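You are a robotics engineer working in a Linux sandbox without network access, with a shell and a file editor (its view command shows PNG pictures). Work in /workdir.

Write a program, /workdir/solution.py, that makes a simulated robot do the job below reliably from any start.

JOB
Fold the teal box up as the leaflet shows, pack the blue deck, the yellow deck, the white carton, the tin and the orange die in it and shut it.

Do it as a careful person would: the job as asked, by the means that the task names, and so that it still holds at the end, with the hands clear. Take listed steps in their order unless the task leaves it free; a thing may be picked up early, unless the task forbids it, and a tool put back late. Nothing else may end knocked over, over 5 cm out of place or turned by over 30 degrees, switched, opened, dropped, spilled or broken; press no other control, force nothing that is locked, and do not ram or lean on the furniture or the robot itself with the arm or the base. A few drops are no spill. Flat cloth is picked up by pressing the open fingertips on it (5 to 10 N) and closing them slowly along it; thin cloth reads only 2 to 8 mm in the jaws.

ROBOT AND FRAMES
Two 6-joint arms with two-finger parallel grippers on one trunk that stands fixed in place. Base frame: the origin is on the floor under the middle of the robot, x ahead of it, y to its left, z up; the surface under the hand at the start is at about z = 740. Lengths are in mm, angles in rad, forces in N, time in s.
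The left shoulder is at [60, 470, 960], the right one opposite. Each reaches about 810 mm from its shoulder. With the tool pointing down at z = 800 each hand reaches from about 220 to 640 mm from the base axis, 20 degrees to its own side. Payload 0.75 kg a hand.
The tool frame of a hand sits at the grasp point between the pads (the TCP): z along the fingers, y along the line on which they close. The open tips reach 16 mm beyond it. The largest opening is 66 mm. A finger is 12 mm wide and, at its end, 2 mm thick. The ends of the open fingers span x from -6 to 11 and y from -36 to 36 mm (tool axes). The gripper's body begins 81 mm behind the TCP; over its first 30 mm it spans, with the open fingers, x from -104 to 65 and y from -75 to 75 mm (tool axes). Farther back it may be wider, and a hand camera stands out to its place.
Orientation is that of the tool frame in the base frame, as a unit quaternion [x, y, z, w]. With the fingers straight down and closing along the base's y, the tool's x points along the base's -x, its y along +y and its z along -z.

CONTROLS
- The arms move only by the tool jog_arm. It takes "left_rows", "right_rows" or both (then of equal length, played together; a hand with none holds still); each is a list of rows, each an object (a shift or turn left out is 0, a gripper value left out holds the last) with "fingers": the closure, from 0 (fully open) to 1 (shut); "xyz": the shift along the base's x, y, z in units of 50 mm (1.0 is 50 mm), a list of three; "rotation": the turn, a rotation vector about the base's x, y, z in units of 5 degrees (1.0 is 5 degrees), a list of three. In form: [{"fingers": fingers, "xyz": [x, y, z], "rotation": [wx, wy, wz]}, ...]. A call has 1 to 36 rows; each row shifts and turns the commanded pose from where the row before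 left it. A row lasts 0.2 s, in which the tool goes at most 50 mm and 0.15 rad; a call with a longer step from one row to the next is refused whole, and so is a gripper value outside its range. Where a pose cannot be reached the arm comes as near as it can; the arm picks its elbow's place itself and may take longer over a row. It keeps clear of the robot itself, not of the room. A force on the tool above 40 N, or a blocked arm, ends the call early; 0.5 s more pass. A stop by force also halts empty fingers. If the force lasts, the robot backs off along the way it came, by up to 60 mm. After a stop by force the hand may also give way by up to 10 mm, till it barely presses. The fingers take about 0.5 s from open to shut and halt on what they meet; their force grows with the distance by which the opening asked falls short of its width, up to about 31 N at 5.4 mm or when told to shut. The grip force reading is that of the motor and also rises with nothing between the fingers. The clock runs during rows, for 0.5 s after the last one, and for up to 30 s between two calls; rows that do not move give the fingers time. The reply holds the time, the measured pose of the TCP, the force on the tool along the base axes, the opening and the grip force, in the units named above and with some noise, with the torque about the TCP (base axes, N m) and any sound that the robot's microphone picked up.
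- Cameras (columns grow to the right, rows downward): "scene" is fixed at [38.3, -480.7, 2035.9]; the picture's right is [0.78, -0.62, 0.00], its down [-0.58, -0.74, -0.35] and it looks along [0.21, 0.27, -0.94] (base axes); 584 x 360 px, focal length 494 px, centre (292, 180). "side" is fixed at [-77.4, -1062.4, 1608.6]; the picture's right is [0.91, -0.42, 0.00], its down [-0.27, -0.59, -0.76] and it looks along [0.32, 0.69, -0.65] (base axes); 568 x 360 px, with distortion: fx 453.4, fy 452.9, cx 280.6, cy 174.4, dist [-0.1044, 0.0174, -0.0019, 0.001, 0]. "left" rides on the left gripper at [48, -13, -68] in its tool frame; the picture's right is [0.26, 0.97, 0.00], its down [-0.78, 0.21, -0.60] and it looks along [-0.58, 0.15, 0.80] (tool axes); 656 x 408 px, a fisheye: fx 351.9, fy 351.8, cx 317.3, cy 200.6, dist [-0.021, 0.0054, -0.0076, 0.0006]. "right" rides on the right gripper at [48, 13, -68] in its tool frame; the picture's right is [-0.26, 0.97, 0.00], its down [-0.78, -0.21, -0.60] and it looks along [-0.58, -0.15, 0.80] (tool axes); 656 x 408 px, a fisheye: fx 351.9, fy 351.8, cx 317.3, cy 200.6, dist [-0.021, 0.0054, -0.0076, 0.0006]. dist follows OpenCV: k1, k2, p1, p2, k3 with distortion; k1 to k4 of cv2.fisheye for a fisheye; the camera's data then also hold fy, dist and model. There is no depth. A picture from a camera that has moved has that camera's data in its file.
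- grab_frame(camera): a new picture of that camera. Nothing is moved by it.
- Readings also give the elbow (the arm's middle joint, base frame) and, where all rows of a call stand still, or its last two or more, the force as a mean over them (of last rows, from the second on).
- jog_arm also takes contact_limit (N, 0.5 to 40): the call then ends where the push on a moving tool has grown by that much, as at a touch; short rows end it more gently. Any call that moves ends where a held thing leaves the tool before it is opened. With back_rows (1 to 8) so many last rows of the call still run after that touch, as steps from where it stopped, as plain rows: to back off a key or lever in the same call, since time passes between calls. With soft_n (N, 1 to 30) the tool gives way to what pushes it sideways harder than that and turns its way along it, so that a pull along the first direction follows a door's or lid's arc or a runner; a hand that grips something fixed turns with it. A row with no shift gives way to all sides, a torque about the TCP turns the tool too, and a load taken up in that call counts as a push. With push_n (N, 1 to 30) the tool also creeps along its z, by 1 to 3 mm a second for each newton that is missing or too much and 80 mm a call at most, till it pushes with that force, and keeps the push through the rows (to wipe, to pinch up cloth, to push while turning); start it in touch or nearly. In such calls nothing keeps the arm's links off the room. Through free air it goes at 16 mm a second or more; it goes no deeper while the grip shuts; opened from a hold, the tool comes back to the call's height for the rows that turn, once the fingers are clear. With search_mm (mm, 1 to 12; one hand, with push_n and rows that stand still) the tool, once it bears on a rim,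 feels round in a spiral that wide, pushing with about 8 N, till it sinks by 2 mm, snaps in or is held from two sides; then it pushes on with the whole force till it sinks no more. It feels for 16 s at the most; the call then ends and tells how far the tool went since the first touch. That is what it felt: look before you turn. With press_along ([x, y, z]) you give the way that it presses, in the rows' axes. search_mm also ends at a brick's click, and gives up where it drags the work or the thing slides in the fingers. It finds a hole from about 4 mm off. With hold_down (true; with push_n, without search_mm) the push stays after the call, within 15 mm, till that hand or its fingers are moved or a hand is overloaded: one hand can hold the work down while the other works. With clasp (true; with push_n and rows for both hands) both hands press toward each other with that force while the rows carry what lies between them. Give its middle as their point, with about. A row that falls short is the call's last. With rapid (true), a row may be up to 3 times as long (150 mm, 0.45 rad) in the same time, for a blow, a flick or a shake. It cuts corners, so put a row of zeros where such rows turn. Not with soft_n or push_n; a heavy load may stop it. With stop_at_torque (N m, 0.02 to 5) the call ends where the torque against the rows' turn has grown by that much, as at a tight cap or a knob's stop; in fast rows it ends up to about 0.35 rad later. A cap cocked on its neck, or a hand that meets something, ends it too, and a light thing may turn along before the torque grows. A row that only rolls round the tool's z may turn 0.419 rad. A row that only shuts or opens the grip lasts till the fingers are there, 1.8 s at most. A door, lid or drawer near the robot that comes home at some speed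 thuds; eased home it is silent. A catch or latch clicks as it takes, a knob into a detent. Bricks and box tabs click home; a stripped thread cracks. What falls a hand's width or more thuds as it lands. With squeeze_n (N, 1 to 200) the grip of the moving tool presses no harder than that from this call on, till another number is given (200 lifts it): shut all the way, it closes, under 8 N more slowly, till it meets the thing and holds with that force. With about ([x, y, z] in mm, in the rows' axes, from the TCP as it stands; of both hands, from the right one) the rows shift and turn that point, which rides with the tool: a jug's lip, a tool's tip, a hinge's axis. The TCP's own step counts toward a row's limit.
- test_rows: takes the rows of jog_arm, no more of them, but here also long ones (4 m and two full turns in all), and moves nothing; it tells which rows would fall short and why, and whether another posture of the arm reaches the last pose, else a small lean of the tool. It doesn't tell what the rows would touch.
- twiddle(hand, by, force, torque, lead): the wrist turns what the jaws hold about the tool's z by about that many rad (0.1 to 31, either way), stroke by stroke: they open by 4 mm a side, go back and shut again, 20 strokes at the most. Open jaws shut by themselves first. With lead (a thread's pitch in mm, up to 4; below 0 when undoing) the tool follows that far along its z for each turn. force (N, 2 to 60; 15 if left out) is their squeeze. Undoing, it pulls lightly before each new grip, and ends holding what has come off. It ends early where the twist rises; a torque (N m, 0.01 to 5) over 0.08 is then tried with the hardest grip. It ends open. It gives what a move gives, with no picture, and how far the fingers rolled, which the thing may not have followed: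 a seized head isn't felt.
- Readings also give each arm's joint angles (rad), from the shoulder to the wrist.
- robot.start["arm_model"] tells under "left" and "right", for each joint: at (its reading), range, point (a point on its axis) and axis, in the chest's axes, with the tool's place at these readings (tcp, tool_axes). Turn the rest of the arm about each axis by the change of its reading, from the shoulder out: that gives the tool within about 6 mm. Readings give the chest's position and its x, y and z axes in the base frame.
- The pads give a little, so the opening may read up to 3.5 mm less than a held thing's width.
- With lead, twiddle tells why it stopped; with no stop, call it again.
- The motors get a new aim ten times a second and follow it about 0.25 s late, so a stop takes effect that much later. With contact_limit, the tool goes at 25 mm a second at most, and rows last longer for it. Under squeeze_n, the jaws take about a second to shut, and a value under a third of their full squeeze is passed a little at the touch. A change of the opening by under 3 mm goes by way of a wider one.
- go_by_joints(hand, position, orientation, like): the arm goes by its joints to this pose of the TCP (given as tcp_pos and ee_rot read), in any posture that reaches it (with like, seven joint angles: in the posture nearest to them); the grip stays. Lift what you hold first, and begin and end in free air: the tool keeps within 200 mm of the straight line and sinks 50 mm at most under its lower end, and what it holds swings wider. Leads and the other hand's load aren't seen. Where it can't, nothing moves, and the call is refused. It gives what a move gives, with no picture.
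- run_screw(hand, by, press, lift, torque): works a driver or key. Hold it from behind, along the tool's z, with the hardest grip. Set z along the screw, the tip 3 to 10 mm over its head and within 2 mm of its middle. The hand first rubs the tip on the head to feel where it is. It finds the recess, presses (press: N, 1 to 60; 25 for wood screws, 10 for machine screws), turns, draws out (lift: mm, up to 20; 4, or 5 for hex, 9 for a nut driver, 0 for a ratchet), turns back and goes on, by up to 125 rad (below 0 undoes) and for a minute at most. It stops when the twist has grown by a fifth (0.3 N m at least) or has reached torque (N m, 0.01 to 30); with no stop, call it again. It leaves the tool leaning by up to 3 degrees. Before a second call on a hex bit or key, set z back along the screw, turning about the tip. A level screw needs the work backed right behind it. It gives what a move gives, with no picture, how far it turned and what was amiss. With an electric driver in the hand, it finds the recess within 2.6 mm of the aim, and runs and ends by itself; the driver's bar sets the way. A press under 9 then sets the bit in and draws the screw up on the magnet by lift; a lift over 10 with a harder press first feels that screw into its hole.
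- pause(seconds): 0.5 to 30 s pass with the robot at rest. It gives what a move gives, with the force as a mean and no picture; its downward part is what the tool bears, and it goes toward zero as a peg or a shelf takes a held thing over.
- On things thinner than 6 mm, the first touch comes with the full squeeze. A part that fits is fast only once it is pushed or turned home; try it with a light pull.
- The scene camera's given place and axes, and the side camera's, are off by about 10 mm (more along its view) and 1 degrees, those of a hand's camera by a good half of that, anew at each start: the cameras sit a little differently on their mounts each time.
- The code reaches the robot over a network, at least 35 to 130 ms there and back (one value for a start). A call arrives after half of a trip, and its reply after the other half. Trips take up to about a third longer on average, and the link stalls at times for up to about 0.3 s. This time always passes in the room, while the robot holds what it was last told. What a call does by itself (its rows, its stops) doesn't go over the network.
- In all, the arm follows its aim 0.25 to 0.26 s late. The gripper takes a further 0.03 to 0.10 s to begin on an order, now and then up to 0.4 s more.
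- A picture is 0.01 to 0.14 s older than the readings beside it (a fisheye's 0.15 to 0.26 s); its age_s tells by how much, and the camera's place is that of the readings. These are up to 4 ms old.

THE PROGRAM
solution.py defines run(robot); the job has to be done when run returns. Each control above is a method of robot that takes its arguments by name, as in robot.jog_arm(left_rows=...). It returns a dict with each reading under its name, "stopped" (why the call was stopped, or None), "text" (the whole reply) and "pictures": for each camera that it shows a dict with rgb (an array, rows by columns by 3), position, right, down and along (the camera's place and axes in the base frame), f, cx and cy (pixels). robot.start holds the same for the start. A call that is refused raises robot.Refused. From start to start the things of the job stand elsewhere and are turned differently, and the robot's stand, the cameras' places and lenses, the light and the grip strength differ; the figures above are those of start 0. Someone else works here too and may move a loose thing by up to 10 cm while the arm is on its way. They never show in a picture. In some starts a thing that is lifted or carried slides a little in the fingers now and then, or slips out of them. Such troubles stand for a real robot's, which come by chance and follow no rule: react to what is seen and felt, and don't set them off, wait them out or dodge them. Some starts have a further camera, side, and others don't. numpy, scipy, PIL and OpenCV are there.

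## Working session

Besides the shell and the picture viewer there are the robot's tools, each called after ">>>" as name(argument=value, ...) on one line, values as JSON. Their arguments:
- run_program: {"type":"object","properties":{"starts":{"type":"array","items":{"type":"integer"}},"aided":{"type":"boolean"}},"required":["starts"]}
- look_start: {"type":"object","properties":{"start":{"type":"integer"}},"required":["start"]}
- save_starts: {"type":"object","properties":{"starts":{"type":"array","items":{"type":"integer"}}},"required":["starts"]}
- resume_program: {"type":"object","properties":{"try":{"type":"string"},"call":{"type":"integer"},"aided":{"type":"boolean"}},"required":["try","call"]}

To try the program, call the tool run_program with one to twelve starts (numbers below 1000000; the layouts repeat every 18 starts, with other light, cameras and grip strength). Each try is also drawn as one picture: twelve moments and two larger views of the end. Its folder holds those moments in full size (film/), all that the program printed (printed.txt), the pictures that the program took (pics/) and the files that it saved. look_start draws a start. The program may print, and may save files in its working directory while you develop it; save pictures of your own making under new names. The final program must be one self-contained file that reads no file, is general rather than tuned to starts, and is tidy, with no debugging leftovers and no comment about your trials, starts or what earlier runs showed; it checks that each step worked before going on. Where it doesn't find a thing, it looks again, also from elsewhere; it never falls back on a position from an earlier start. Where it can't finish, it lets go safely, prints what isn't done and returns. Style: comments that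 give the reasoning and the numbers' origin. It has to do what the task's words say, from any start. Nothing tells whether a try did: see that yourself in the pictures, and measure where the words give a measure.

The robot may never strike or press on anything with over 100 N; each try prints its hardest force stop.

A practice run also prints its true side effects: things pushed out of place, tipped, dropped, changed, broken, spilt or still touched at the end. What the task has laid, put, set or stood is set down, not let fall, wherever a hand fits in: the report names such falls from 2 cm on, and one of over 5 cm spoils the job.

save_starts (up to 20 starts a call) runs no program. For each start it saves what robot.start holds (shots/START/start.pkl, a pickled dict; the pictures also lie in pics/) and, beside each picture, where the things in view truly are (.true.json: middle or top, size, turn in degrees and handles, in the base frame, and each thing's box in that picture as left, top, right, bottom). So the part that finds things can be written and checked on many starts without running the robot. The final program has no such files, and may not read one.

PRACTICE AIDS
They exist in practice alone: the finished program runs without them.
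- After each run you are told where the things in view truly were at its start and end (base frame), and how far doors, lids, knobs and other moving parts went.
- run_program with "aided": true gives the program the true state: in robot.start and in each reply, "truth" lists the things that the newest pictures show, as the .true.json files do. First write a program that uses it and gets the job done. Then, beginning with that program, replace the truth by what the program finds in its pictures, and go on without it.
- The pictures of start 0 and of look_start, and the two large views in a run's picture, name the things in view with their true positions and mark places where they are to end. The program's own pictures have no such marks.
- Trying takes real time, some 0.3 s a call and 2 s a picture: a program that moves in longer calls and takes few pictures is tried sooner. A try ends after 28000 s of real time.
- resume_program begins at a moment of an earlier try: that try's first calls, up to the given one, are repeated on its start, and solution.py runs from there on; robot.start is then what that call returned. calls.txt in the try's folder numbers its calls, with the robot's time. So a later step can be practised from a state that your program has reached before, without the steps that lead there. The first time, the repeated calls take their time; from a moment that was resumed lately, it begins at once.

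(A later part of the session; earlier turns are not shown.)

```bash
cd /workdir && ls && ls src dev exp runs && cat build.sh && cat src/a_base.py src/b_arm.py
```

```text
__pycache__
build.sh
dev
exp
pics
runs
shots
solution.py
src
start0
dev:
__pycache__
an1.py
an2.py
cam.py
devtools.py
fing.py
fit0.py
fit1.py
kin.py
mock.py
show.py
t1.py

exp:
e1.py
e2.py
e3.py
e4.py
e5.py
e6.py

runs:
002_start0
003_start0
004_start0
005_start0
005_start2
005_start7
006_start2
007_start2
008_start2
009_start2
010_start2
011_start2
012_start2
013_start2
014_start2
015_start2
016_start2
017_start2
018_start2
019_start2

src:
a_base.py
b_arm.py
c_rig.py
d_box.py
e_cal.py
f_fold.py
#!/bin/bash
cd /workdir; cat src/[a-y]_*.py dev/devtools.py "$1" > solution.py; python3 -m py_compile solution.py
import numpy as np
import cv2
from scipy.ndimage import gaussian_filter1d, map_coordinates
from scipy.optimize import least_squares
from scipy.spatial.transform import Rotation

HANDS = ("left", "right")
TABLE = 740.0
EX, EY, EZ = np.eye(3)


class Failed(Exception):
    """A step could not be brought to its end."""


# ---------------------------------------------------------------- geometry

def vec(*a):
    return np.array(a, float)


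def unit(v):
    v = np.asarray(v, float)
    return v / np.linalg.norm(v)


def exp_rot(w):
    return cv2.Rodrigues(np.asarray(w, float))[0]


def log_rot(R):
    return Rotation.from_matrix(R).as_rotvec()


def turn(axis, degrees):
    return exp_rot(unit(axis) * np.radians(degrees))


def sind(a):
    return np.sin(np.radians(a))


def cosd(a):
    return np.cos(np.radians(a))


def wrap(a, period=360.0):
    return (a + period / 2) % period - period / 2


def tool(z, y):
    """Tool axes with the fingers along z and the closing line as near to y as can be."""
    z = unit(z)
    y = unit(np.asarray(y, float) - z * (z @ y))
    return np.column_stack([np.cross(y, z), y, z])


# ---------------------------------------------------------------- cameras

class View:
    """One picture with its lens and its place (rows of R: right, down, along)."""

    def __init__(self, name, pic):
        self.name = name
        self.rgb = pic["rgb"]
        self.pos = np.array(pic["position"], float)
        self.R = Rotation.from_matrix([pic["right"], pic["down"], pic["along"]]).as_matrix()
        self.f = vec(pic["f"], pic.get("fy", pic["f"]))
        self.c = vec(pic["cx"], pic["cy"])
        self.dist = np.array(pic.get("dist", np.zeros(5)), float)
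        self.fisheye = pic.get("model") == "fisheye"
        self.opening = None

    def pixels(self, c):
        """Pixels of points given in the camera's own axes."""
        k = self.dist
        if self.fisheye:
            r = np.hypot(c[:, 0], c[:, 1]) + 1e-9
            t = np.minimum(np.arctan2(r, c[:, 2]), 1.5)
            t2 = t * t
            m = c[:, :2] * (t * (1 + t2 * (k[0] + t2 * (k[1] + t2 * (k[2] + t2 * k[3])))) / r)[:, None]
        else:
            x, y = (c[:, :2] / np.maximum(c[:, 2:], 1.0)).T
            r2 = np.minimum(x * x + y * y, 1.5)
            s = 1 + r2 * (k[0] + r2 * (k[1] + r2 * k[4]))
            m = np.column_stack([x * s + 2 * k[2] * x * y + k[3] * (r2 + 2 * x * x),
                                 y * s + 2 * k[3] * x * y + k[2] * (r2 + 2 * y * y)])
        return m * self.f + self.c

    def project(self, points, shift=None):
        """Pixels of world points; shift = (rotation vector, offset) moves the camera."""
        d = np.atleast_2d(points) - self.pos
        if shift is not None:
            d = (d - shift[3:]) @ exp_rot(shift[:3])
        return self.pixels(d @ self.R.T)

    def move(self, shift):
        self.R = self.R @ exp_rot(shift[:3]).T
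        self.pos = self.pos + shift[3:]

    def rays(self, uv):
        K = np.array([[self.f[0], 0, self.c[0]], [0, self.f[1], self.c[1]], [0, 0, 1]])
        undo = cv2.fisheye.undistortPoints if self.fisheye else cv2.undistortPoints
        m = undo(np.asarray(uv, float).reshape(-1, 1, 2), K, self.dist)[:, 0]
        return np.column_stack([m, np.ones(len(m))]) @ self.R

    def on_plane(self, uv, z):
        d = self.rays(uv)
        return self.pos + d * ((z - self.pos[2]) / d[:, 2])[:, None]


def sample(image, uv):
    return map_coordinates(image, [uv[..., 1], uv[..., 0]], order=1, cval=np.nan)


def peak(score, steps):
    """Place (between the steps) and height of the highest score in each row."""
    rows = np.arange(len(score))
    k = score.argmax(1)
    j = np.clip(k, 1, score.shape[1] - 2)
    a, b, c = score[rows, j - 1], score[rows, j], score[rows, j + 1]
    sub = np.clip(0.5 * (a - c) / np.minimum(a - 2 * b + c, -1e-6), -0.5, 0.5)
    return steps[j] + sub * (steps[1] - steps[0]), np.where(j == k, b, 0.0), j


# ---------------------------------------------------------------- arms

TIP = vec(4.0, 0.0, 16.0)     # middle of the fingers' end edges in the tool frame
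TIP_HALF = 5.3                # half the length of such an edge
OPEN = 66.0
# Per joint: the lag that friction leaves behind the command (rad), the droop for each
# metre of the wrist's lever (rad), and the stiffness (N m per rad).
PLAY = vec(5.5, 11.3, 9.0, 3.5, 3.0, 7.0) * 1e-3
DROOP = vec(0.0, -0.045, -0.05, 0.0, 0.0, 0.0)
STIFF = vec(200.0, 270.0, 270.0, 100.0, 100.0, 50.0)


class Pose:
    """Where the fingertips are to go: place, axes, opening, push (N) and mm a row."""

    def __init__(self, p, R, opening=None, push=(0, 0, 0), step=30.0):
        self.p, self.R, self.opening = np.array(p, float), R, opening
        self.push, self.step = np.array(push, float), step


class Arm:
    """One arm. Poses are those of the fingertips, and true ones as far as pictures tell."""

    def __init__(self, name, start):
        model = start["arm_model"][name]
        self.name = name
        self.joints = [i for i, (low, high) in enumerate(model["range"]) if high > low]
        chest = np.array(start["chest position"], float)
        self.zero = np.array(model["at"])[self.joints]
        self.limits = np.array(model["range"])[self.joints]
        self.points = np.array(model["point"])[self.joints] + chest
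        self.axes = np.array([unit(model["axis"][i]) for i in self.joints])
        self.R0 = Rotation.from_matrix(np.array(model["tool_axes"]).T).as_matrix()
        self.p0 = np.array(model["tcp"]) + chest + self.R0 @ TIP
        self.shoulder = self.points[1]
        self.offset = np.zeros(6)     # true joint angles less the read ones
        self.local = np.zeros(6)      # what the last picture added to that
        self.bias = np.zeros(6)       # lag behind the command that the model doesn't explain
        self.slack = np.zeros(6)      # where each joint's command stands within its play
        self.push = np.zeros(3)
        self.opening_asked = OPEN
        self.camera_at = self.camera_axes = None
        self.read(start)
        self.order = self.q - self.droop(self.q)

    def fk(self, q):
        """Place and axes of the fingertips, and the Jacobian (mm and rad for each rad)."""
        R, t = np.eye(3), np.zeros(3)
        axes, points = np.empty((6, 3)), np.empty((6, 3))
        for i in range(6):
            axes[i], points[i] = R @ self.axes[i], R @ self.points[i] + t
            R = R @ exp_rot(self.axes[i] * (q[i] - self.zero[i]))
            t = points[i] - R @ self.points[i]
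        p = R @ self.p0 + t
        return p, R @ self.R0, np.vstack([np.cross(axes, p - points).T, axes.T])

    def ik(self, p, R, q):
        """Joint angles near q for a pose, or None where it is out of reach."""
        q = np.array(q, float)
        for _ in range(60):
            p1, R1, J = self.fk(q)
            e = np.r_[p - p1, 200 * log_rot(R @ R1.T)]
            if np.abs(e).max() < 0.01:
                return q
            J[3:] *= 200
            d = np.linalg.solve(J.T @ J + 9 * np.eye(6), J.T @ e)
            q += d * min(1.0, 0.4 / np.abs(d).max())
        return None

    def droop(self, q):
        p, R, J = self.fk(q)
        return DROOP * (J[2] - np.cross(J[3:].T, 216 * R[:, 2])[:, 2]) / 1000

    def read(self, reply):
        n = self.name
        self.read_R = Rotation.from_quat(reply[n + "_ee_rot"]).as_matrix()
        self.read_tcp = np.array(reply[n + "_tcp_pos"], float)
        q = np.array(reply[n + "_joint angles"])[self.joints]
        fine = self.ik(self.read_tcp + self.read_R @ TIP, self.read_R, q)
        self.q = q if fine is None else fine
        self.opening = reply[n + "_opening"]
        self.force = np.array(reply[n + "_wrist_force"], float)
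        self.grip = reply[n + "_grasp_force"]

    @property
    def true_q(self):
        return self.q + self.offset + self.local

    @property
    def p(self):
        return self.fk(self.true_q)[0]

    @property
    def R(self):
        return self.fk(self.true_q)[1]

    def give(self, q, push):
        """How far the command has to lie beyond q for the fingertips to push so."""
        return self.fk(q)[2][:3].T @ push / 1000 / STIFF

    def plan(self, poses, begin=None):
        """Per row: the joints' command, their slack, the opening and the push."""
        shift = self.offset + self.local
        q = self.true_q if begin is None else self.ik(begin.p, begin.R, self.true_q)
        if q is None:
            raise Failed(f"the {self.name} arm can't reach {begin.p.round()}")
        p, R, _ = self.fk(q)
        slack, opening, push, steps = self.slack, self.opening_asked, self.push, []
        for to in poses:
            w = log_rot(to.R @ R.T)
            wanted = opening if to.opening is None else to.opening
            # The TCP and the wrist sweep farther than the tips in a turn.
            n = int(np.ceil(max(np.linalg.norm(to.p - p) / to.step, 1,
                                np.linalg.norm(w) / min(0.11, 0.02 * to.step))))
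            for s in np.arange(1, n + 1) / n:
                q1 = self.ik(p + s * (to.p - p), exp_rot(s * w) @ R, q)
                if q1 is None or not self.within(q1 - shift):
                    raise Failed(f"the {self.name} arm can't reach {to.p.round()}")
                # A joint that reverses first has to cross its play.
                slack = np.clip(slack + 8 * (q1 - q), -PLAY, PLAY)
                q, f = q1, push + s * (to.push - push)
                order = q - shift - self.droop(q) + self.bias + slack + self.give(q, f)
                steps.append((order, slack, opening + s * (wanted - opening), f))
            p, R, opening, push = to.p, to.R, wanted, to.push
        return steps

    def within(self, q):
        return q[2] > 0.2 and np.all((q > self.limits[:, 0] + 0.05) & (q < self.limits[:, 1] - 0.05))

    def rows(self, steps):
        p, R, _ = self.fk(self.order)
        rows = []
        for order, _, opening, _ in steps:
            p1, R1, _ = self.fk(order)
            rows.append({"xyz": (((p1 - R1 @ TIP) - (p - R @ TIP)) / 50).tolist(),
                         "rotation": (np.degrees(log_rot(R1 @ R.T)) / 5).tolist(),
                         "fingers": float(np.clip(1 - opening / OPEN, 0, 1))})
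            p, R = p1, R1
        return rows

    def learn_bias(self, gain=0.8):
        """In free air, what is left of the lag belongs to the bias."""
        lag = self.order - self.q + self.droop(self.true_q) - self.slack - self.give(self.true_q, self.push)
        self.bias += gain * (lag - self.bias)
```

```bash
cd /workdir && cat src/c_rig.py src/d_box.py
```

```text
class Rig:
    """The robot: both arms and the cameras."""

    def __init__(self, robot):
        self.robot = robot
        self.arms = {h: Arm(h, robot.start) for h in HANDS}
        self.cameras = list(robot.start["pictures"])
        self.fixed = {c: np.zeros(6) for c in self.cameras if c not in HANDS}
        self.sounds = []
        for h, arm in self.arms.items():
            view = View(h, robot.start["pictures"][h])
            arm.camera_at = arm.read_R.T @ (view.pos - arm.read_tcp) - TIP
            arm.camera_axes = view.R @ arm.read_R

    def call(self, name, **args):
        reply = getattr(self.robot, name)(**args)
        if "left_tcp_pos" in reply:
            for arm in self.arms.values():
                arm.read(reply)
        return reply

    def play(self, plans, **options):
        """Runs planned rows (hand -> steps). Returns why the robot stopped, if it did."""
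        count = max(len(steps) for steps in plans.values())
        plans = {h: steps + steps[-1:] * (count - len(steps)) for h, steps in plans.items()}
        for first in range(0, count, 36):
            part = {h: steps[first:first + 36] for h, steps in plans.items()}
            reply = self.call("jog_arm", **{h + "_rows": self.arms[h].rows(s) for h, s in part.items()}, **options)
            for h, steps in part.items():
                arm = self.arms[h]
                arm.order, arm.slack, arm.opening_asked, arm.push = steps[-1]
                if reply["stopped"] or "short" in reply["text"]:
                    # The command is then left about where the arm stands.
                    arm.slack, arm.push = np.zeros(6), np.zeros(3)
                    arm.order = arm.q - arm.droop(arm.true_q) + arm.bias
            if reply["stopped"] or "short" in reply["text"]:
                return reply["stopped"] or "fell short"
        return None

    def move(self, hand, poses, begin=None, rest=1, **options):
        steps = self.arms[hand].plan(poses, begin)
        return self.play({hand: steps + steps[-1:] * rest}, **options)

    def go(self, hand, poses, within=None):
        """A move through free air, corrected till the fingertips are so near their aim."""
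        arm = self.arms[hand]
        self.move(hand, poses)
        arm.learn_bias()
        end = poses[-1]
        for _ in range(5 if within else 0):
            if np.linalg.norm(arm.p - end.p) < within:
                break
            self.move(hand, [end])
            arm.learn_bias()

    def look(self, name):
        view = View(name, self.call("grab_frame", camera=name)["pictures"][name])
        if name in HANDS:
            self.place_view(view, self.arms[name])
        else:
            view.move(self.fixed[name])
        return view

    @staticmethod
    def place_view(view, arm):
        p, R, _ = arm.fk(arm.true_q)
        view.pos, view.R = p + R @ arm.camera_at, arm.camera_axes @ R.T
        view.opening, view.q = arm.opening, arm.q.copy()


def finger_edges(opening, side):
    """Outline of a finger's end as its camera sees it (from the tips, tool axes): a point on
    the outer edge, the two corners of the end, a point on the inner edge."""
    y = opening / 2
    return np.array([[8.0, y + 8.5, -13.0], [5.3, y, 0], [-5.2, y, 0], [-8.4, y, -15.0]]) * [1, side, 1]


def calibrate_mount(arm, view):
    """The camera sits some mm off on its mount: its place follows from the fingertips."""
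    light = np.minimum(view.rgb.max(2), 110).astype(float)
    starts, ends, signs = [], [], []
    for side in (-1, 1):
        edge = finger_edges(view.opening, side)
        for a, b in zip(edge[:-1], edge[1:]):
            for s in np.linspace(0.15, 0.85, 10):
                starts.append(a + s * (b - a))
                ends.append(starts[-1] + unit(b - a))
                signs.append(-side)

    def seen(at):
        a, b = (view.pixels((np.array(p) - at) @ arm.camera_axes.T) for p in (starts, ends))
        d = (b - a) / np.linalg.norm(b - a, axis=1)[:, None]
        return a, np.column_stack([d[:, 1], -d[:, 0]]) * np.array(signs)[:, None]

    blurred = cv2.GaussianBlur(light, (0, 0), 2)
    best, top = None, -np.inf
    for shift in np.mgrid[-12:12.1:1, -12:12.1:1, -9:9.1:3].reshape(3, -1).T:
        uv, n = seen(arm.camera_at + shift)
        score = np.nansum(np.minimum(sample(blurred, uv + 3 * n) - sample(blurred, uv - 3 * n), 40))
        if score > top:
            best, top = arm.camera_at + shift, score
    for reach in (7, 4, 3):
        uv, n = seen(best)
        steps = np.arange(-reach, reach + 0.1, 0.5)
        profile = np.nan_to_num(sample(light, uv[:, None] + n[:, None] * steps[:, None]))
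        at, height, _ = peak(gaussian_filter1d(profile, 2, axis=1, order=1), steps)
        ok, found = height > 2, uv + n * at[:, None]
        fit = least_squares(lambda x: ((seen(x)[0] - found) * n).sum(1)[ok], best, loss="cauchy")
        best = fit.x
    arm.camera_at = best
    return ok.sum(), np.median(np.abs(fit.fun)), fit.fun, ok


# ---------------------------------------------------------------- the box

CARD = 2.5                    # the card's thickness
MID = TABLE + CARD / 2
SIDE_X, END_Y, WALL = 96.5, 81.5, 43.0     # the floor's half sizes, and the walls' height
EAR_Y, TOP_Y, INNER_Y, LID_Y, FLAP_Y, WING_X = 78.3, 124.5, 131.5, -124.6, -277.6, 92.0


def _mirrored(half):
    return half + [(-x, y) for x, y in reversed(half)]


def _panels():
    """name -> (parent, point on the crease, its axis, outline), as the blank lies flat. The
    box's x runs across it, its y toward the wall that rolls over. A positive angle folds up."""
    panels = {
        "floor": (None, None, None, _mirrored([(SIDE_X, END_Y), (SIDE_X, -END_Y)])),
        "front": ("floor", (0, END_Y), EX, _mirrored([(96.5, TOP_Y), (96.5, END_Y)])),
        "top": ("front", (0, TOP_Y), EX, _mirrored([(93.2, INNER_Y), (93.2, TOP_Y)])),
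        "inner": ("top", (0, INNER_Y), EX, _mirrored([(90, 171), (93.2, INNER_Y)])),
        "back": ("floor", (0, -END_Y), -EX, _mirrored([(96.5, -END_Y), (96.5, LID_Y)])),
        "lid": ("back", (0, LID_Y), -EX, _mirrored([(WING_X, LID_Y), (WING_X, FLAP_Y)])),
        "flap": ("lid", (0, FLAP_Y), -EX, _mirrored([(87.8, FLAP_Y), (76.2, -311.7)])),
    }
    for s in (1, -1):
        def flip(outline):
            return [(s * x, y) for x, y in outline][::s]
        panels[f"side{s}"] = ("floor", (s * SIDE_X, 0), -s * EY, flip(
            [(SIDE_X, EAR_Y), (139.5, EAR_Y), (139.5, -EAR_Y), (SIDE_X, -EAR_Y)]))
        panels[f"front ear{s}"] = (f"side{s}", (0, EAR_Y), EX, flip(
            [(99.3, 132.8), (126.8, 132.8), (137.4, 113.6), (137.4, EAR_Y), (99.3, EAR_Y)]))
        panels[f"back ear{s}"] = (f"side{s}", (0, -EAR_Y), -EX, flip(
            [(99.3, -EAR_Y), (137.8, -EAR_Y), (137.8, -106.3), (128.2, -125.3), (99.3, -125.3)]))
        panels[f"wing{s}"] = ("lid", (s * WING_X, 0), -s * EY, flip(
            [(WING_X, -127.7), (105, -133.3), (118, -148), (128.1, -166.7), (128.1, -256.5), (WING_X, -269.6)]))
    return panels


PANELS = _panels()
TABS = [((s * 36, 174), (s * 68, 174))[::s] for s in (1, -1)]


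class Box:
    """The box's place on the table and the angles of its creases (degrees)."""

    def __init__(self, x, y, yaw):
        self.x, self.y, self.yaw = x, y, yaw
        self.angle = {name: 0.0 for name in PANELS}

    @property
    def R(self):
        return turn(EZ, self.yaw)

    def at(self, x, y, z=0.0):
        """World place of a point given in the box's axes, z from the table."""
        return self.R @ vec(x, y, z) + [self.x, self.y, TABLE]

    def local(self, p):
        return (np.asarray(p) - [self.x, self.y, TABLE]) @ self.R

    def frames(self):
        """Each panel's turn and shift from the flat blank into the world."""
        out = {}
        for name, (parent, point, axis, _) in PANELS.items():
            if parent is None:
                out[name] = (self.R, vec(self.x, self.y, MID))
            else:
                R, t = out[parent]
                R1, c = R @ turn(axis, self.angle[name]), vec(*point, 0)
                out[name] = (R1, t + R @ c - R1 @ c)
        return out


def _flat_outline(spacing=4.0):
    """Points along the flat blank's rim with their outward normals."""
    shapes = [np.array(p[3], np.float32) for p in PANELS.values()]
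    edges = [(a, b) for s in shapes for a, b in zip(s, np.roll(s, -1, 0))] + [np.array(t) for t in TABS]
    points, normals = [], []
    for a, b in edges:
        length = np.linalg.norm(b - a)
        d = (b - a) / length
        n = vec(-d[1], d[0])
        for s in np.arange(2.5, length - 2, spacing):
            p = a + s * d
            on_tab = abs(p[1] - 171) < 0.1 and 32 < abs(p[0]) < 72
            if not on_tab and all(cv2.pointPolygonTest(c, tuple(p + 6 * n), True) < -2 for c in shapes):
                points.append([*p, 0])
                normals.append([*n, 0])
    return np.array(points), np.array(normals)


RIM, RIM_NORMALS = _flat_outline()


def tealness(rgb):
    rgb = rgb.astype(np.float32)
    return (rgb[..., 1] + rgb[..., 2]) / 2 - rgb[..., 0]


def find_rim(view, points, normals, reach, shift=None):
    """Where, along the normal in the picture, teal ends near each projected point."""
    uv = view.project(points, shift)
    along = view.project(points + np.cross(normals, EZ), shift) - uv
    n = np.column_stack([along[:, 1], -along[:, 0]]) / (np.linalg.norm(along, axis=1)[:, None] + 1e-9)
    n *= np.sign(((view.project(points + normals, shift) - uv) * n).sum(1))[:, None]
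    steps = np.arange(-reach - 4, reach + 4.1, 0.5)
    line = uv[:, None] + n[:, None] * steps[:, None]
    teal, light = sample(tealness(view.rgb), line), sample(view.rgb.mean(2), line)
    at, height, k = peak(-gaussian_filter1d(np.nan_to_num(teal), 2, axis=1, order=1)[:, 8:-8], steps[8:-8])
    i = np.arange(len(uv))
    # What lies beyond has to be neither teal nor the black of the robot.
    ok = (height > 3) & (teal[i, k + 2] > 18) & (teal[i, k + 14] < 15) & (light[i, k + 14] > 55)
    return uv + n * at[:, None], n, ok & ~np.isnan(teal).any(1)


def fit_camera_to_blank(view, box, reaches, sigma=(0.1, 20.0)):
    """The camera's shift that lays the flat blank's rim over the one in the picture."""
    points, normals = RIM @ box.R.T + box.at(0, 0, CARD), RIM_NORMALS @ box.R.T
    x, prior = np.zeros(6), np.repeat(sigma, 3)
    for reach in reaches:
        found, n, ok = find_rim(view, points, normals, reach, x)
        fit = least_squares(lambda x: np.r_[((view.project(points[ok], x) - found[ok]) * n[ok]).sum(1), x / prior],
                            x, loss="cauchy", f_scale=max(0.7, reach / 5), x_scale=prior)
        x = fit.x
    error = np.abs(fit.fun[:-6])
    return x, fit.jac.T @ fit.jac, int((error < 1).sum()), ok.sum()
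```

```bash
cd /workdir && cat src/e_cal.py src/f_fold.py dev/devtools.py exp/e5.py exp/e6.py
```

```text
def camera_error(arm, q, pos, R):
    """The shift from the hand camera's place at joint angles q to a place (pos, R)."""
    p1, R1, _ = arm.fk(q)
    return np.r_[log_rot(R.T @ arm.camera_axes @ R1.T), pos - p1 - R1 @ arm.camera_at]


def whiten(information, floor=(0.003, 0.5)):
    """Weights for a camera's shift; the floor stands for what the picture's fit can't know."""
    spread = np.linalg.inv(information) * 0.25 + np.diag(np.repeat(floor, 3) ** 2)
    return np.linalg.inv(np.linalg.cholesky(spread))


def calibrate_joints(arm, sightings):
    def residuals(x):
        return np.concatenate([W @ camera_error(arm, q + x, pos, R) for q, pos, R, W in sightings] + [x / 0.05])
    arm.offset = least_squares(residuals, arm.offset, loss="soft_l1", x_scale=0.01).x
    arm.local = np.zeros(6)


def sight_blank(rig, hand, box, reaches=(12, 8, 5, 3), floor=(0.006, 2.0)):
    view = rig.look(hand)
    shift, information, good, seen = fit_camera_to_blank(view, box, reaches)
    view.move(shift)
    return (view.q, view.pos, view.R, whiten(information, floor)), good, seen


def correct(rig, hand, box):
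    arm = rig.arms[hand]
    (q, pos, R, W), good, seen = sight_blank(rig, hand, box, floor=(0.002, 0.2))
    before = arm.p
    arm.local = least_squares(lambda x: np.r_[W @ camera_error(arm, q + arm.offset + x, pos, R), x / 0.01],
                              arm.local, x_scale=0.01).x
    return good, seen, arm.p - before


# ---------------------------------------------------------------- folding

SPRING = 25.0     # degrees by which a crease springs back


class Section:
    """An upright plane across a crease: u runs outward from it, z up from the table."""

    def __init__(self, box, x, y, outward, camera, lean=0.0):
        self.origin, self.out, self.lean = box.at(x, y), box.R @ unit([*outward, 0]), lean
        self.side = np.sign(np.cross(self.out, -EZ) @ box.R @ [*camera, 0])

    def at(self, u, z):
        return self.origin + u * self.out + z * EZ

    def local(self, p):
        return vec((p - self.origin) @ self.out, p[2] - TABLE)

    def pose(self, u, z, tilt, opening, finger=0, ask=None, push=0, step=5.0):
        """The outer fingertip (finger = 1), the inner one (-1) or their middle (0) at (u, z).
        A positive tilt leans the hand inward, which raises the outer finger."""
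        across = cosd(tilt) * self.out + sind(tilt) * EZ
        R = tool(sind(tilt) * self.out - cosd(tilt) * EZ, self.side * across)
        p = self.at(u, z) - finger * across * opening / 2 - R[:, 2] * TIP_HALF * abs(sind(self.lean))
        return Pose(p, R @ turn(EY, -self.lean),
                    opening if ask is None else ask, (0, 0, -push), step)

    def holding(self, angle, r, opening=0.0, lift=0.0, step=5.0):
        """The fingers along a panel that stands at this angle, their tips r from the crease."""
        return self.pose(r * cosd(angle), CARD / 2 + r * sind(angle) + lift, angle - 90, opening, step=step)

    def tip(self, arm, finger):
        return self.local(arm.p + finger * self.side * arm.R[:, 1] * arm.opening / 2)

    def tilt(self, arm):
        return np.degrees(np.arcsin(self.side * arm.R[2, 1]))


def feel_heights(rig, hand, cut, u):
    """Touches the card with the inner finger and the table with the outer one, which sets the
    hand's height and tilt to some tenths of a millimetre."""
    arm, touches = rig.arms[hand], []
    for finger, pose, height in ((-1, cut.pose(u - OPEN, CARD - 2, 3, OPEN, -1, push=7, step=3), CARD),
                                 (1, cut.pose(u, -2, -7, OPEN, 1, push=7, step=3), 0.0)):
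        rig.move(hand, [pose])
        touches.append((arm.q, finger * cut.side * arm.opening / 2, height))

    def misses(x):
        frames = [arm.fk(q + arm.offset + x) for q, _, _ in touches]
        return np.r_[[(p[2] + y * R[2, 1] - TABLE - z) / 0.1 for (p, R, _), (_, y, z) in zip(frames, touches)],
                     (x - arm.local) / 0.01, (frames[1][0] - arm.p)[:2]]
    before=arm.p; t=cut.tilt(arm)
    arm.local = least_squares(misses, arm.local, x_scale=0.01).x
    print('   touch',arm.p-before,round(cut.tilt(arm)-t,1))


def prise(rig, hand, cut, width, rest=0.0, tilt=35.0):
    """Raises a panel that lies on the table. The inner finger pins the blank, the outer one is
    squeezed against the panel's edge and takes it along as the hand rocks over."""
    arm = rig.arms[hand]
    edge = width * cosd(rest)
    rig.go(hand, [cut.pose(edge + 7, z, 3, OPEN, 1, step=s) for z, s in ((60, 30), (12 , 12))], within=2)
    feel_heights(rig, hand, cut, edge + 7)
    # The outer finger has to be down on the table when it meets the edge: it shoves the blank a little.
    met = cut.pose(edge - 3, 0, -5, 61, 1, push=2, step=2)
    rig.move(hand, [met])
    edge = cut.tip(arm, 1)[0]
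    status(rig,rig.box,hand,'met %.1f'%edge)
    rig.move(hand, [cut.pose(edge - 1, 0, -4, 61, 1, push=14), cut.pose(edge - 1, 0.5, -1.5, 57, 1, ask=52, push=14, step=0.5)], begin=met)
    status(rig,rig.box,hand,'squeezed')
    if arm.grip < 4:
        return False
    inner, span = cut.tip(arm, -1)[0], arm.opening
    behind, depth = span - width * cosd(rest), width * sind(rest)
    last = None
    for part in ((0.1, 0.25), (0.5, 0.75, 1.0)):
        poses = []
        for s in part:
            # The edge sticks to the finger, depth behind its tip.
            t = s * tilt
            angle = t + np.degrees(np.arcsin((behind * sind(t) + depth) / width))
            span = behind * cosd(t) + width * cosd(angle - t)
            poses.append(cut.pose(inner - 2 * s, CARD, t, span, -1, ask=span - 5, push=14, step=1.5))
        rig.move(hand, poses, begin=last, rest=0)
        last = poses[-1]
        status(rig,rig.box,hand,'angle %.0f span %.1f'%(angle,span))
        if arm.grip < 2:
            return False
    return True


def let_go(rig, hand, up=50.0, opening=OPEN):
    arm = rig.arms[hand]
    p, R = arm.p, arm.R
    rig.move(hand, [Pose(p + 4 * EZ, R, step=4), Pose(p + 6 * EZ, R, opening, step=1), Pose(p + up * EZ, R, step=15)])


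def take_panel(rig, hand, cut, width, rest):
    """Shuts the fingers on a panel that stands a little off the table. Returns the angle at
    which it is then held, and how far the tips are from the crease."""
    arm = rig.arms[hand]
    angle = min(max(rest + 33, 55), 90)
    edge = vec(cosd(rest), sind(rest)) * width
    along, across = vec(cosd(angle), sind(angle)), vec(sind(angle), -cosd(angle))
    depth = min(22.0, (edge[1] - 3) / sind(angle))
    tip = edge - depth * along
    way = ((edge + (8, 40), 30), (edge + (10, -edge[1] / 3), 10), (tip + (7, 0), 5))
    rig.go(hand, [cut.pose(*at, angle - 90, 40, 1, step=s) for at, s in way], within=2)
    poses = []
    for a in np.linspace(rest, angle, 5):
        tip = width * vec(cosd(a), sind(a)) - depth * along + CARD / 2 * across + vec(0, 3)
        poses.append(cut.pose(*tip, angle - 90, depth * np.tan(np.radians(angle - a)) + CARD, 1, step=3))
    poses.append(cut.holding(angle, width - depth, lift=2))
    rig.move(hand, poses, rest=2)
    return angle, width - depth


import pickle, os
np.set_printoptions(suppress=True, linewidth=200, precision=1)
TN={'front wall':'front','wall top':'top','inner wall':'inner','back wall':'back','lid':'lid','lid flap':'flap','left side':'side1','right side':'side-1','left front ear':'front ear1','right front ear':'front ear-1','left back ear':'back ear1','right back ear':'back ear-1','left lid wing':'wing1','right lid wing':'wing-1'}
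class Spy:
    """counts calls, keeps the truth"""
    def __init__(s,robot,n=0):
        s._r=robot; s.n=n; s.start=robot.start; s.truth={}; s.Refused=robot.Refused; s.log=[]; s.fresh=set(); s.take(robot.start)
    def take(s,r):
        if 'truth' in r and r.get('pictures'):
            s.fresh=set()
            for t in r['truth']: s.truth[t['name']]=t; s.fresh.add(t['name'])
    def __getattr__(s,name):
        def f(**k):
            s.n+=1; r=getattr(s._r,name)(**k); s.take(r); s.last=r
            extra=[l for l in r['text'].split('\n') if not l.startswith(('left_','right_','chest','time','taken','left joints','right joints','truth'))]
            if extra or r['stopped']: print('  !!',s.n,r['stopped'],extra)
            s.log.append((s.n,name,k,{a:b for a,b in r.items() if a!='pictures'}))
            return r
        return f
def angles(spy):
    return {TN[n[9:]]:round(t["now"]) for n,t in spy.truth.items() if n[9:] in TN and n in spy.fresh and abs(t["now"])>=1.5}
def true_box(spy):
    t=spy.truth['teal box']; b=Box(t['centre'][0],t['centre'][1],wrap(t['yaw']-180))
    for n,u in spy.truth.items():
        if n[9:] in TN: b.angle[TN[n[9:]]]=u['now']
    return b
def status(rig,box,h,msg=''):
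    a=rig.arms[h]; t=rig.robot.truth.get('teal box',{})
    Rb=box.R.T@a.R
    I=lambda v:','.join('%d'%round(x) for x in v)
    print(f'{rig.robot.n} {msg} {h[0]} p',','.join('%.1f'%x for x in box.local(a.p)),'z',I(Rb[:,2]*100),'y',I(Rb[:,1]*100),'op',a.opening,'g',a.grip,'F',I(a.force@box.R),*(('|',I(t.get('centre')),t.get('yaw'),t.get('tilt'),str(angles(rig.robot)).replace("'",'').replace(': ','=')) if rig.robot.log and rig.robot.log[-1][1]=='grab_frame' else ()))
def save(rig,name,**state):
    r=rig.robot; rig.robot=None
    pickle.dump((r.n,r.truth,{k:(v.__dict__ if False else v) for k,v in dict(state,rig=rig).items()}),open(f'ck_{name}.pkl','wb')); rig.robot=r
    print('== checkpoint',name,'call',r.n)
    pickle.dump(r.log,open('log.pkl','wb'))
def restore(robot,path):
    n,truth,state=pickle.load(open('/workdir/runs/'+path,'rb'))
    spy=Spy(robot,n); spy.truth={**truth,**spy.truth}; state['rig'].robot=spy
    return state
import sys,types
_m=types.ModuleType('sol'); sys.modules['sol']=_m
for _n,_c in list(globals().items()):
    if isinstance(_c,type) and _c.__module__==__name__: _c.__module__='sol'; setattr(_m,_n,_c)
def true_box(spy):
    t=spy.truth['teal box']; b=Box(t['centre'][0],t['centre'][1],wrap(t['yaw']-180))
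    for n,u in spy.truth.items():
        if n[9:] in TN: b.angle[TN[n[9:]]]=u['now']
    ys=[]
    for n,s in (('teal box front wall',1),('teal box back wall',-1)):
        if n in spy.fresh: ys.append(np.degrees(np.arctan2(*(s*np.array(spy.truth[n]['axis'])[1::-1]))))
    if ys: b.yaw=b.yaw+np.clip(wrap(np.mean(ys)-b.yaw,180),-.5,.5)
    return b
def peek(rig,h='right',msg='',cam=None):
    rig.look(cam or h); rig.box=rig.box if 'MOCK' in globals() else update_box(rig); status(rig,rig.box,h,msg); return rig.box
def setup(robot):
    rig=Rig(Spy(robot)); box=rig.box=true_box(rig.robot)
    for h in HANDS:
        v=View(h,robot.start['pictures'][h]); rig.place_view(v,rig.arms[h]); calibrate_mount(rig.arms[h],v)
    R=box.R
    for h,views in (('left',(((0,170,170),(-.0,-.45,-1),(1,0,0)),((-60,130,150),(.4,-.5,-1),(0,1,0)),((30,150,200),(.4,-.7,-1),(.5,1,0)))),
                    ('right',(((0,-60,150),(-.5,0,-1),(0,1,0)),((-40,0,130),(0,-.4,-1),(-1,.3,0)),((60,-20,130),(.1,-.3,-1),(-1,0,0)),((0,-120,150),(0,.1,-1),(-1,0,0))))):
        S=[]; a=rig.arms[h]
        for (x,y,z),zz,yy in views:
            try: rig.go(h,[Pose(box.at(x,y,z),R@tool(zz,yy))])
            except Failed as e: print(e); continue
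            s,good,seen=sight_blank(rig,h,box,(40,30,20,12,8,5,3)); S.append(s); calibrate_joints(a,S)
            print(h,good,seen,np.degrees(a.offset))
        if h=='left': rig.go(h,[Pose((330,300,1000),tool((0,0,-1),(0,1,0)))])
    return rig,box

def update_box(rig):
    b=true_box(rig.robot)
    if 'teal box' not in rig.robot.fresh: b.x,b.y,b.yaw=rig.box.x,rig.box.y,rig.box.yaw; print('   (box not in view)')
    for n,m in TN.items():
        if 'teal box '+n not in rig.robot.fresh: b.angle[m]=rig.box.angle[m]
    return b

def side_wall(rig,s):
    h='right'; a=rig.arms[h]; box=rig.box
    for i in range(4):
        cut=Section(box,s*SIDE_X,0,(s,0),(0,-1))
        ok=prise(rig,h,cut,WALL,max(0,box.angle[f'side{s}']))
        let_go(rig,h); box.angle[f'side{s}']=25; box=peek(rig,h,f'prised {ok}')
        if box.angle[f'side{s}']>15: break
    save(rig,f'prised{s}')
    cut=Section(box,s*SIDE_X,-30*(s>0),(s,0),(0,-1),25*(s>0))
    ang,r=take_panel(rig,h,cut,WALL,box.angle[f'side{s}']); peek(rig,h,f'taken {ang:.0f} {r:.1f}')
    rig.move(h,[cut.holding(t,r,lift=2) for t in np.linspace(ang,117,6)[1:]]); peek(rig,h,'over')
    rig.move(h,[cut.holding(t,r,lift=2) for t in (105,92)]); peek(rig,h,'back')
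    save(rig,f'held{s}',r=r)
    return r
def run(robot):
    rig,box=setup(robot); h='right'; a=rig.arms[h]
    save(rig,'cal')
    r=side_wall(rig,-1)
    to=Box(385,-195,0); cut=Section(to,-SIDE_X,0,(-1,0),(0,-1))
    rig.go(h,[cut.holding(92,r,lift=3,step=8)]); to.angle=rig.box.angle; rig.box=to; peek(rig,h,'moved')
    let_go(rig,h,70,30); peek(rig,h,'free'); save(rig,'moved')
    r=side_wall(rig,1)
    let_go(rig,h,70,30); peek(rig,h,'free'); save(rig,'sides')

def run(robot):
    S=restore(robot,'018_start2/ck_held-1.pkl'); rig,r=S['rig'],S['r']; h='right'; a=rig.arms[h]; box=rig.box
    def C(): return Section(rig.box,-SIDE_X,0,(-1,0),(0,-1))
    def arc(cut,a0,a1,r): return [cut.holding(t,r,lift=1) for t in np.linspace(a0,a1,int(abs(a1-a0)/12)+2)[1:]]
    cut=C(); now=92
    for th,wait in ((117,30),(145,0)):
        rig.move(h,arc(cut,now,th,r))
        if wait: rig.call('pause',seconds=wait)
        peek(rig,h,f'over {th} {wait}')
        rig.move(h,arc(cut,th,80,r)); rig.move(h,[cut.holding(80,r,56,lift=1)],rest=3); peek(rig,h,'free')
        rig.call('pause',seconds=20); peek(rig,h,'later')
        cut=C(); rig.move(h,[cut.holding(80,r,20,lift=2),cut.holding(80,r,0,lift=2)],rest=3); now=80
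    rig.move(h,arc(cut,now,140,r)); peek(rig,h,'140')
    save(rig,'140',r=r)
    r=24
    def on(th,tilt,op): return cut.pose(r*cosd(th)+1.25*sind(th),1.25+r*sind(th)-1.25*cosd(th),tilt,op,1,step=4)
    rig.move(h,[on(140,45,3),on(142,30,15),on(145,15,45),on(148,0,60)]); peek(rig,h,'tip')
    rig.move(h,[on(160,0,60)]); peek(rig,h,'tip')
    rig.move(h,[on(176,-3,60)]); peek(rig,h,'tip')
    rig.move(h,[on(150,0,60),cut.pose(0,50,0,66,1),cut.pose(25,70,0,66,1)]); peek(rig,h,'free')
    rig.call('pause',seconds=20); peek(rig,h,'later')
```

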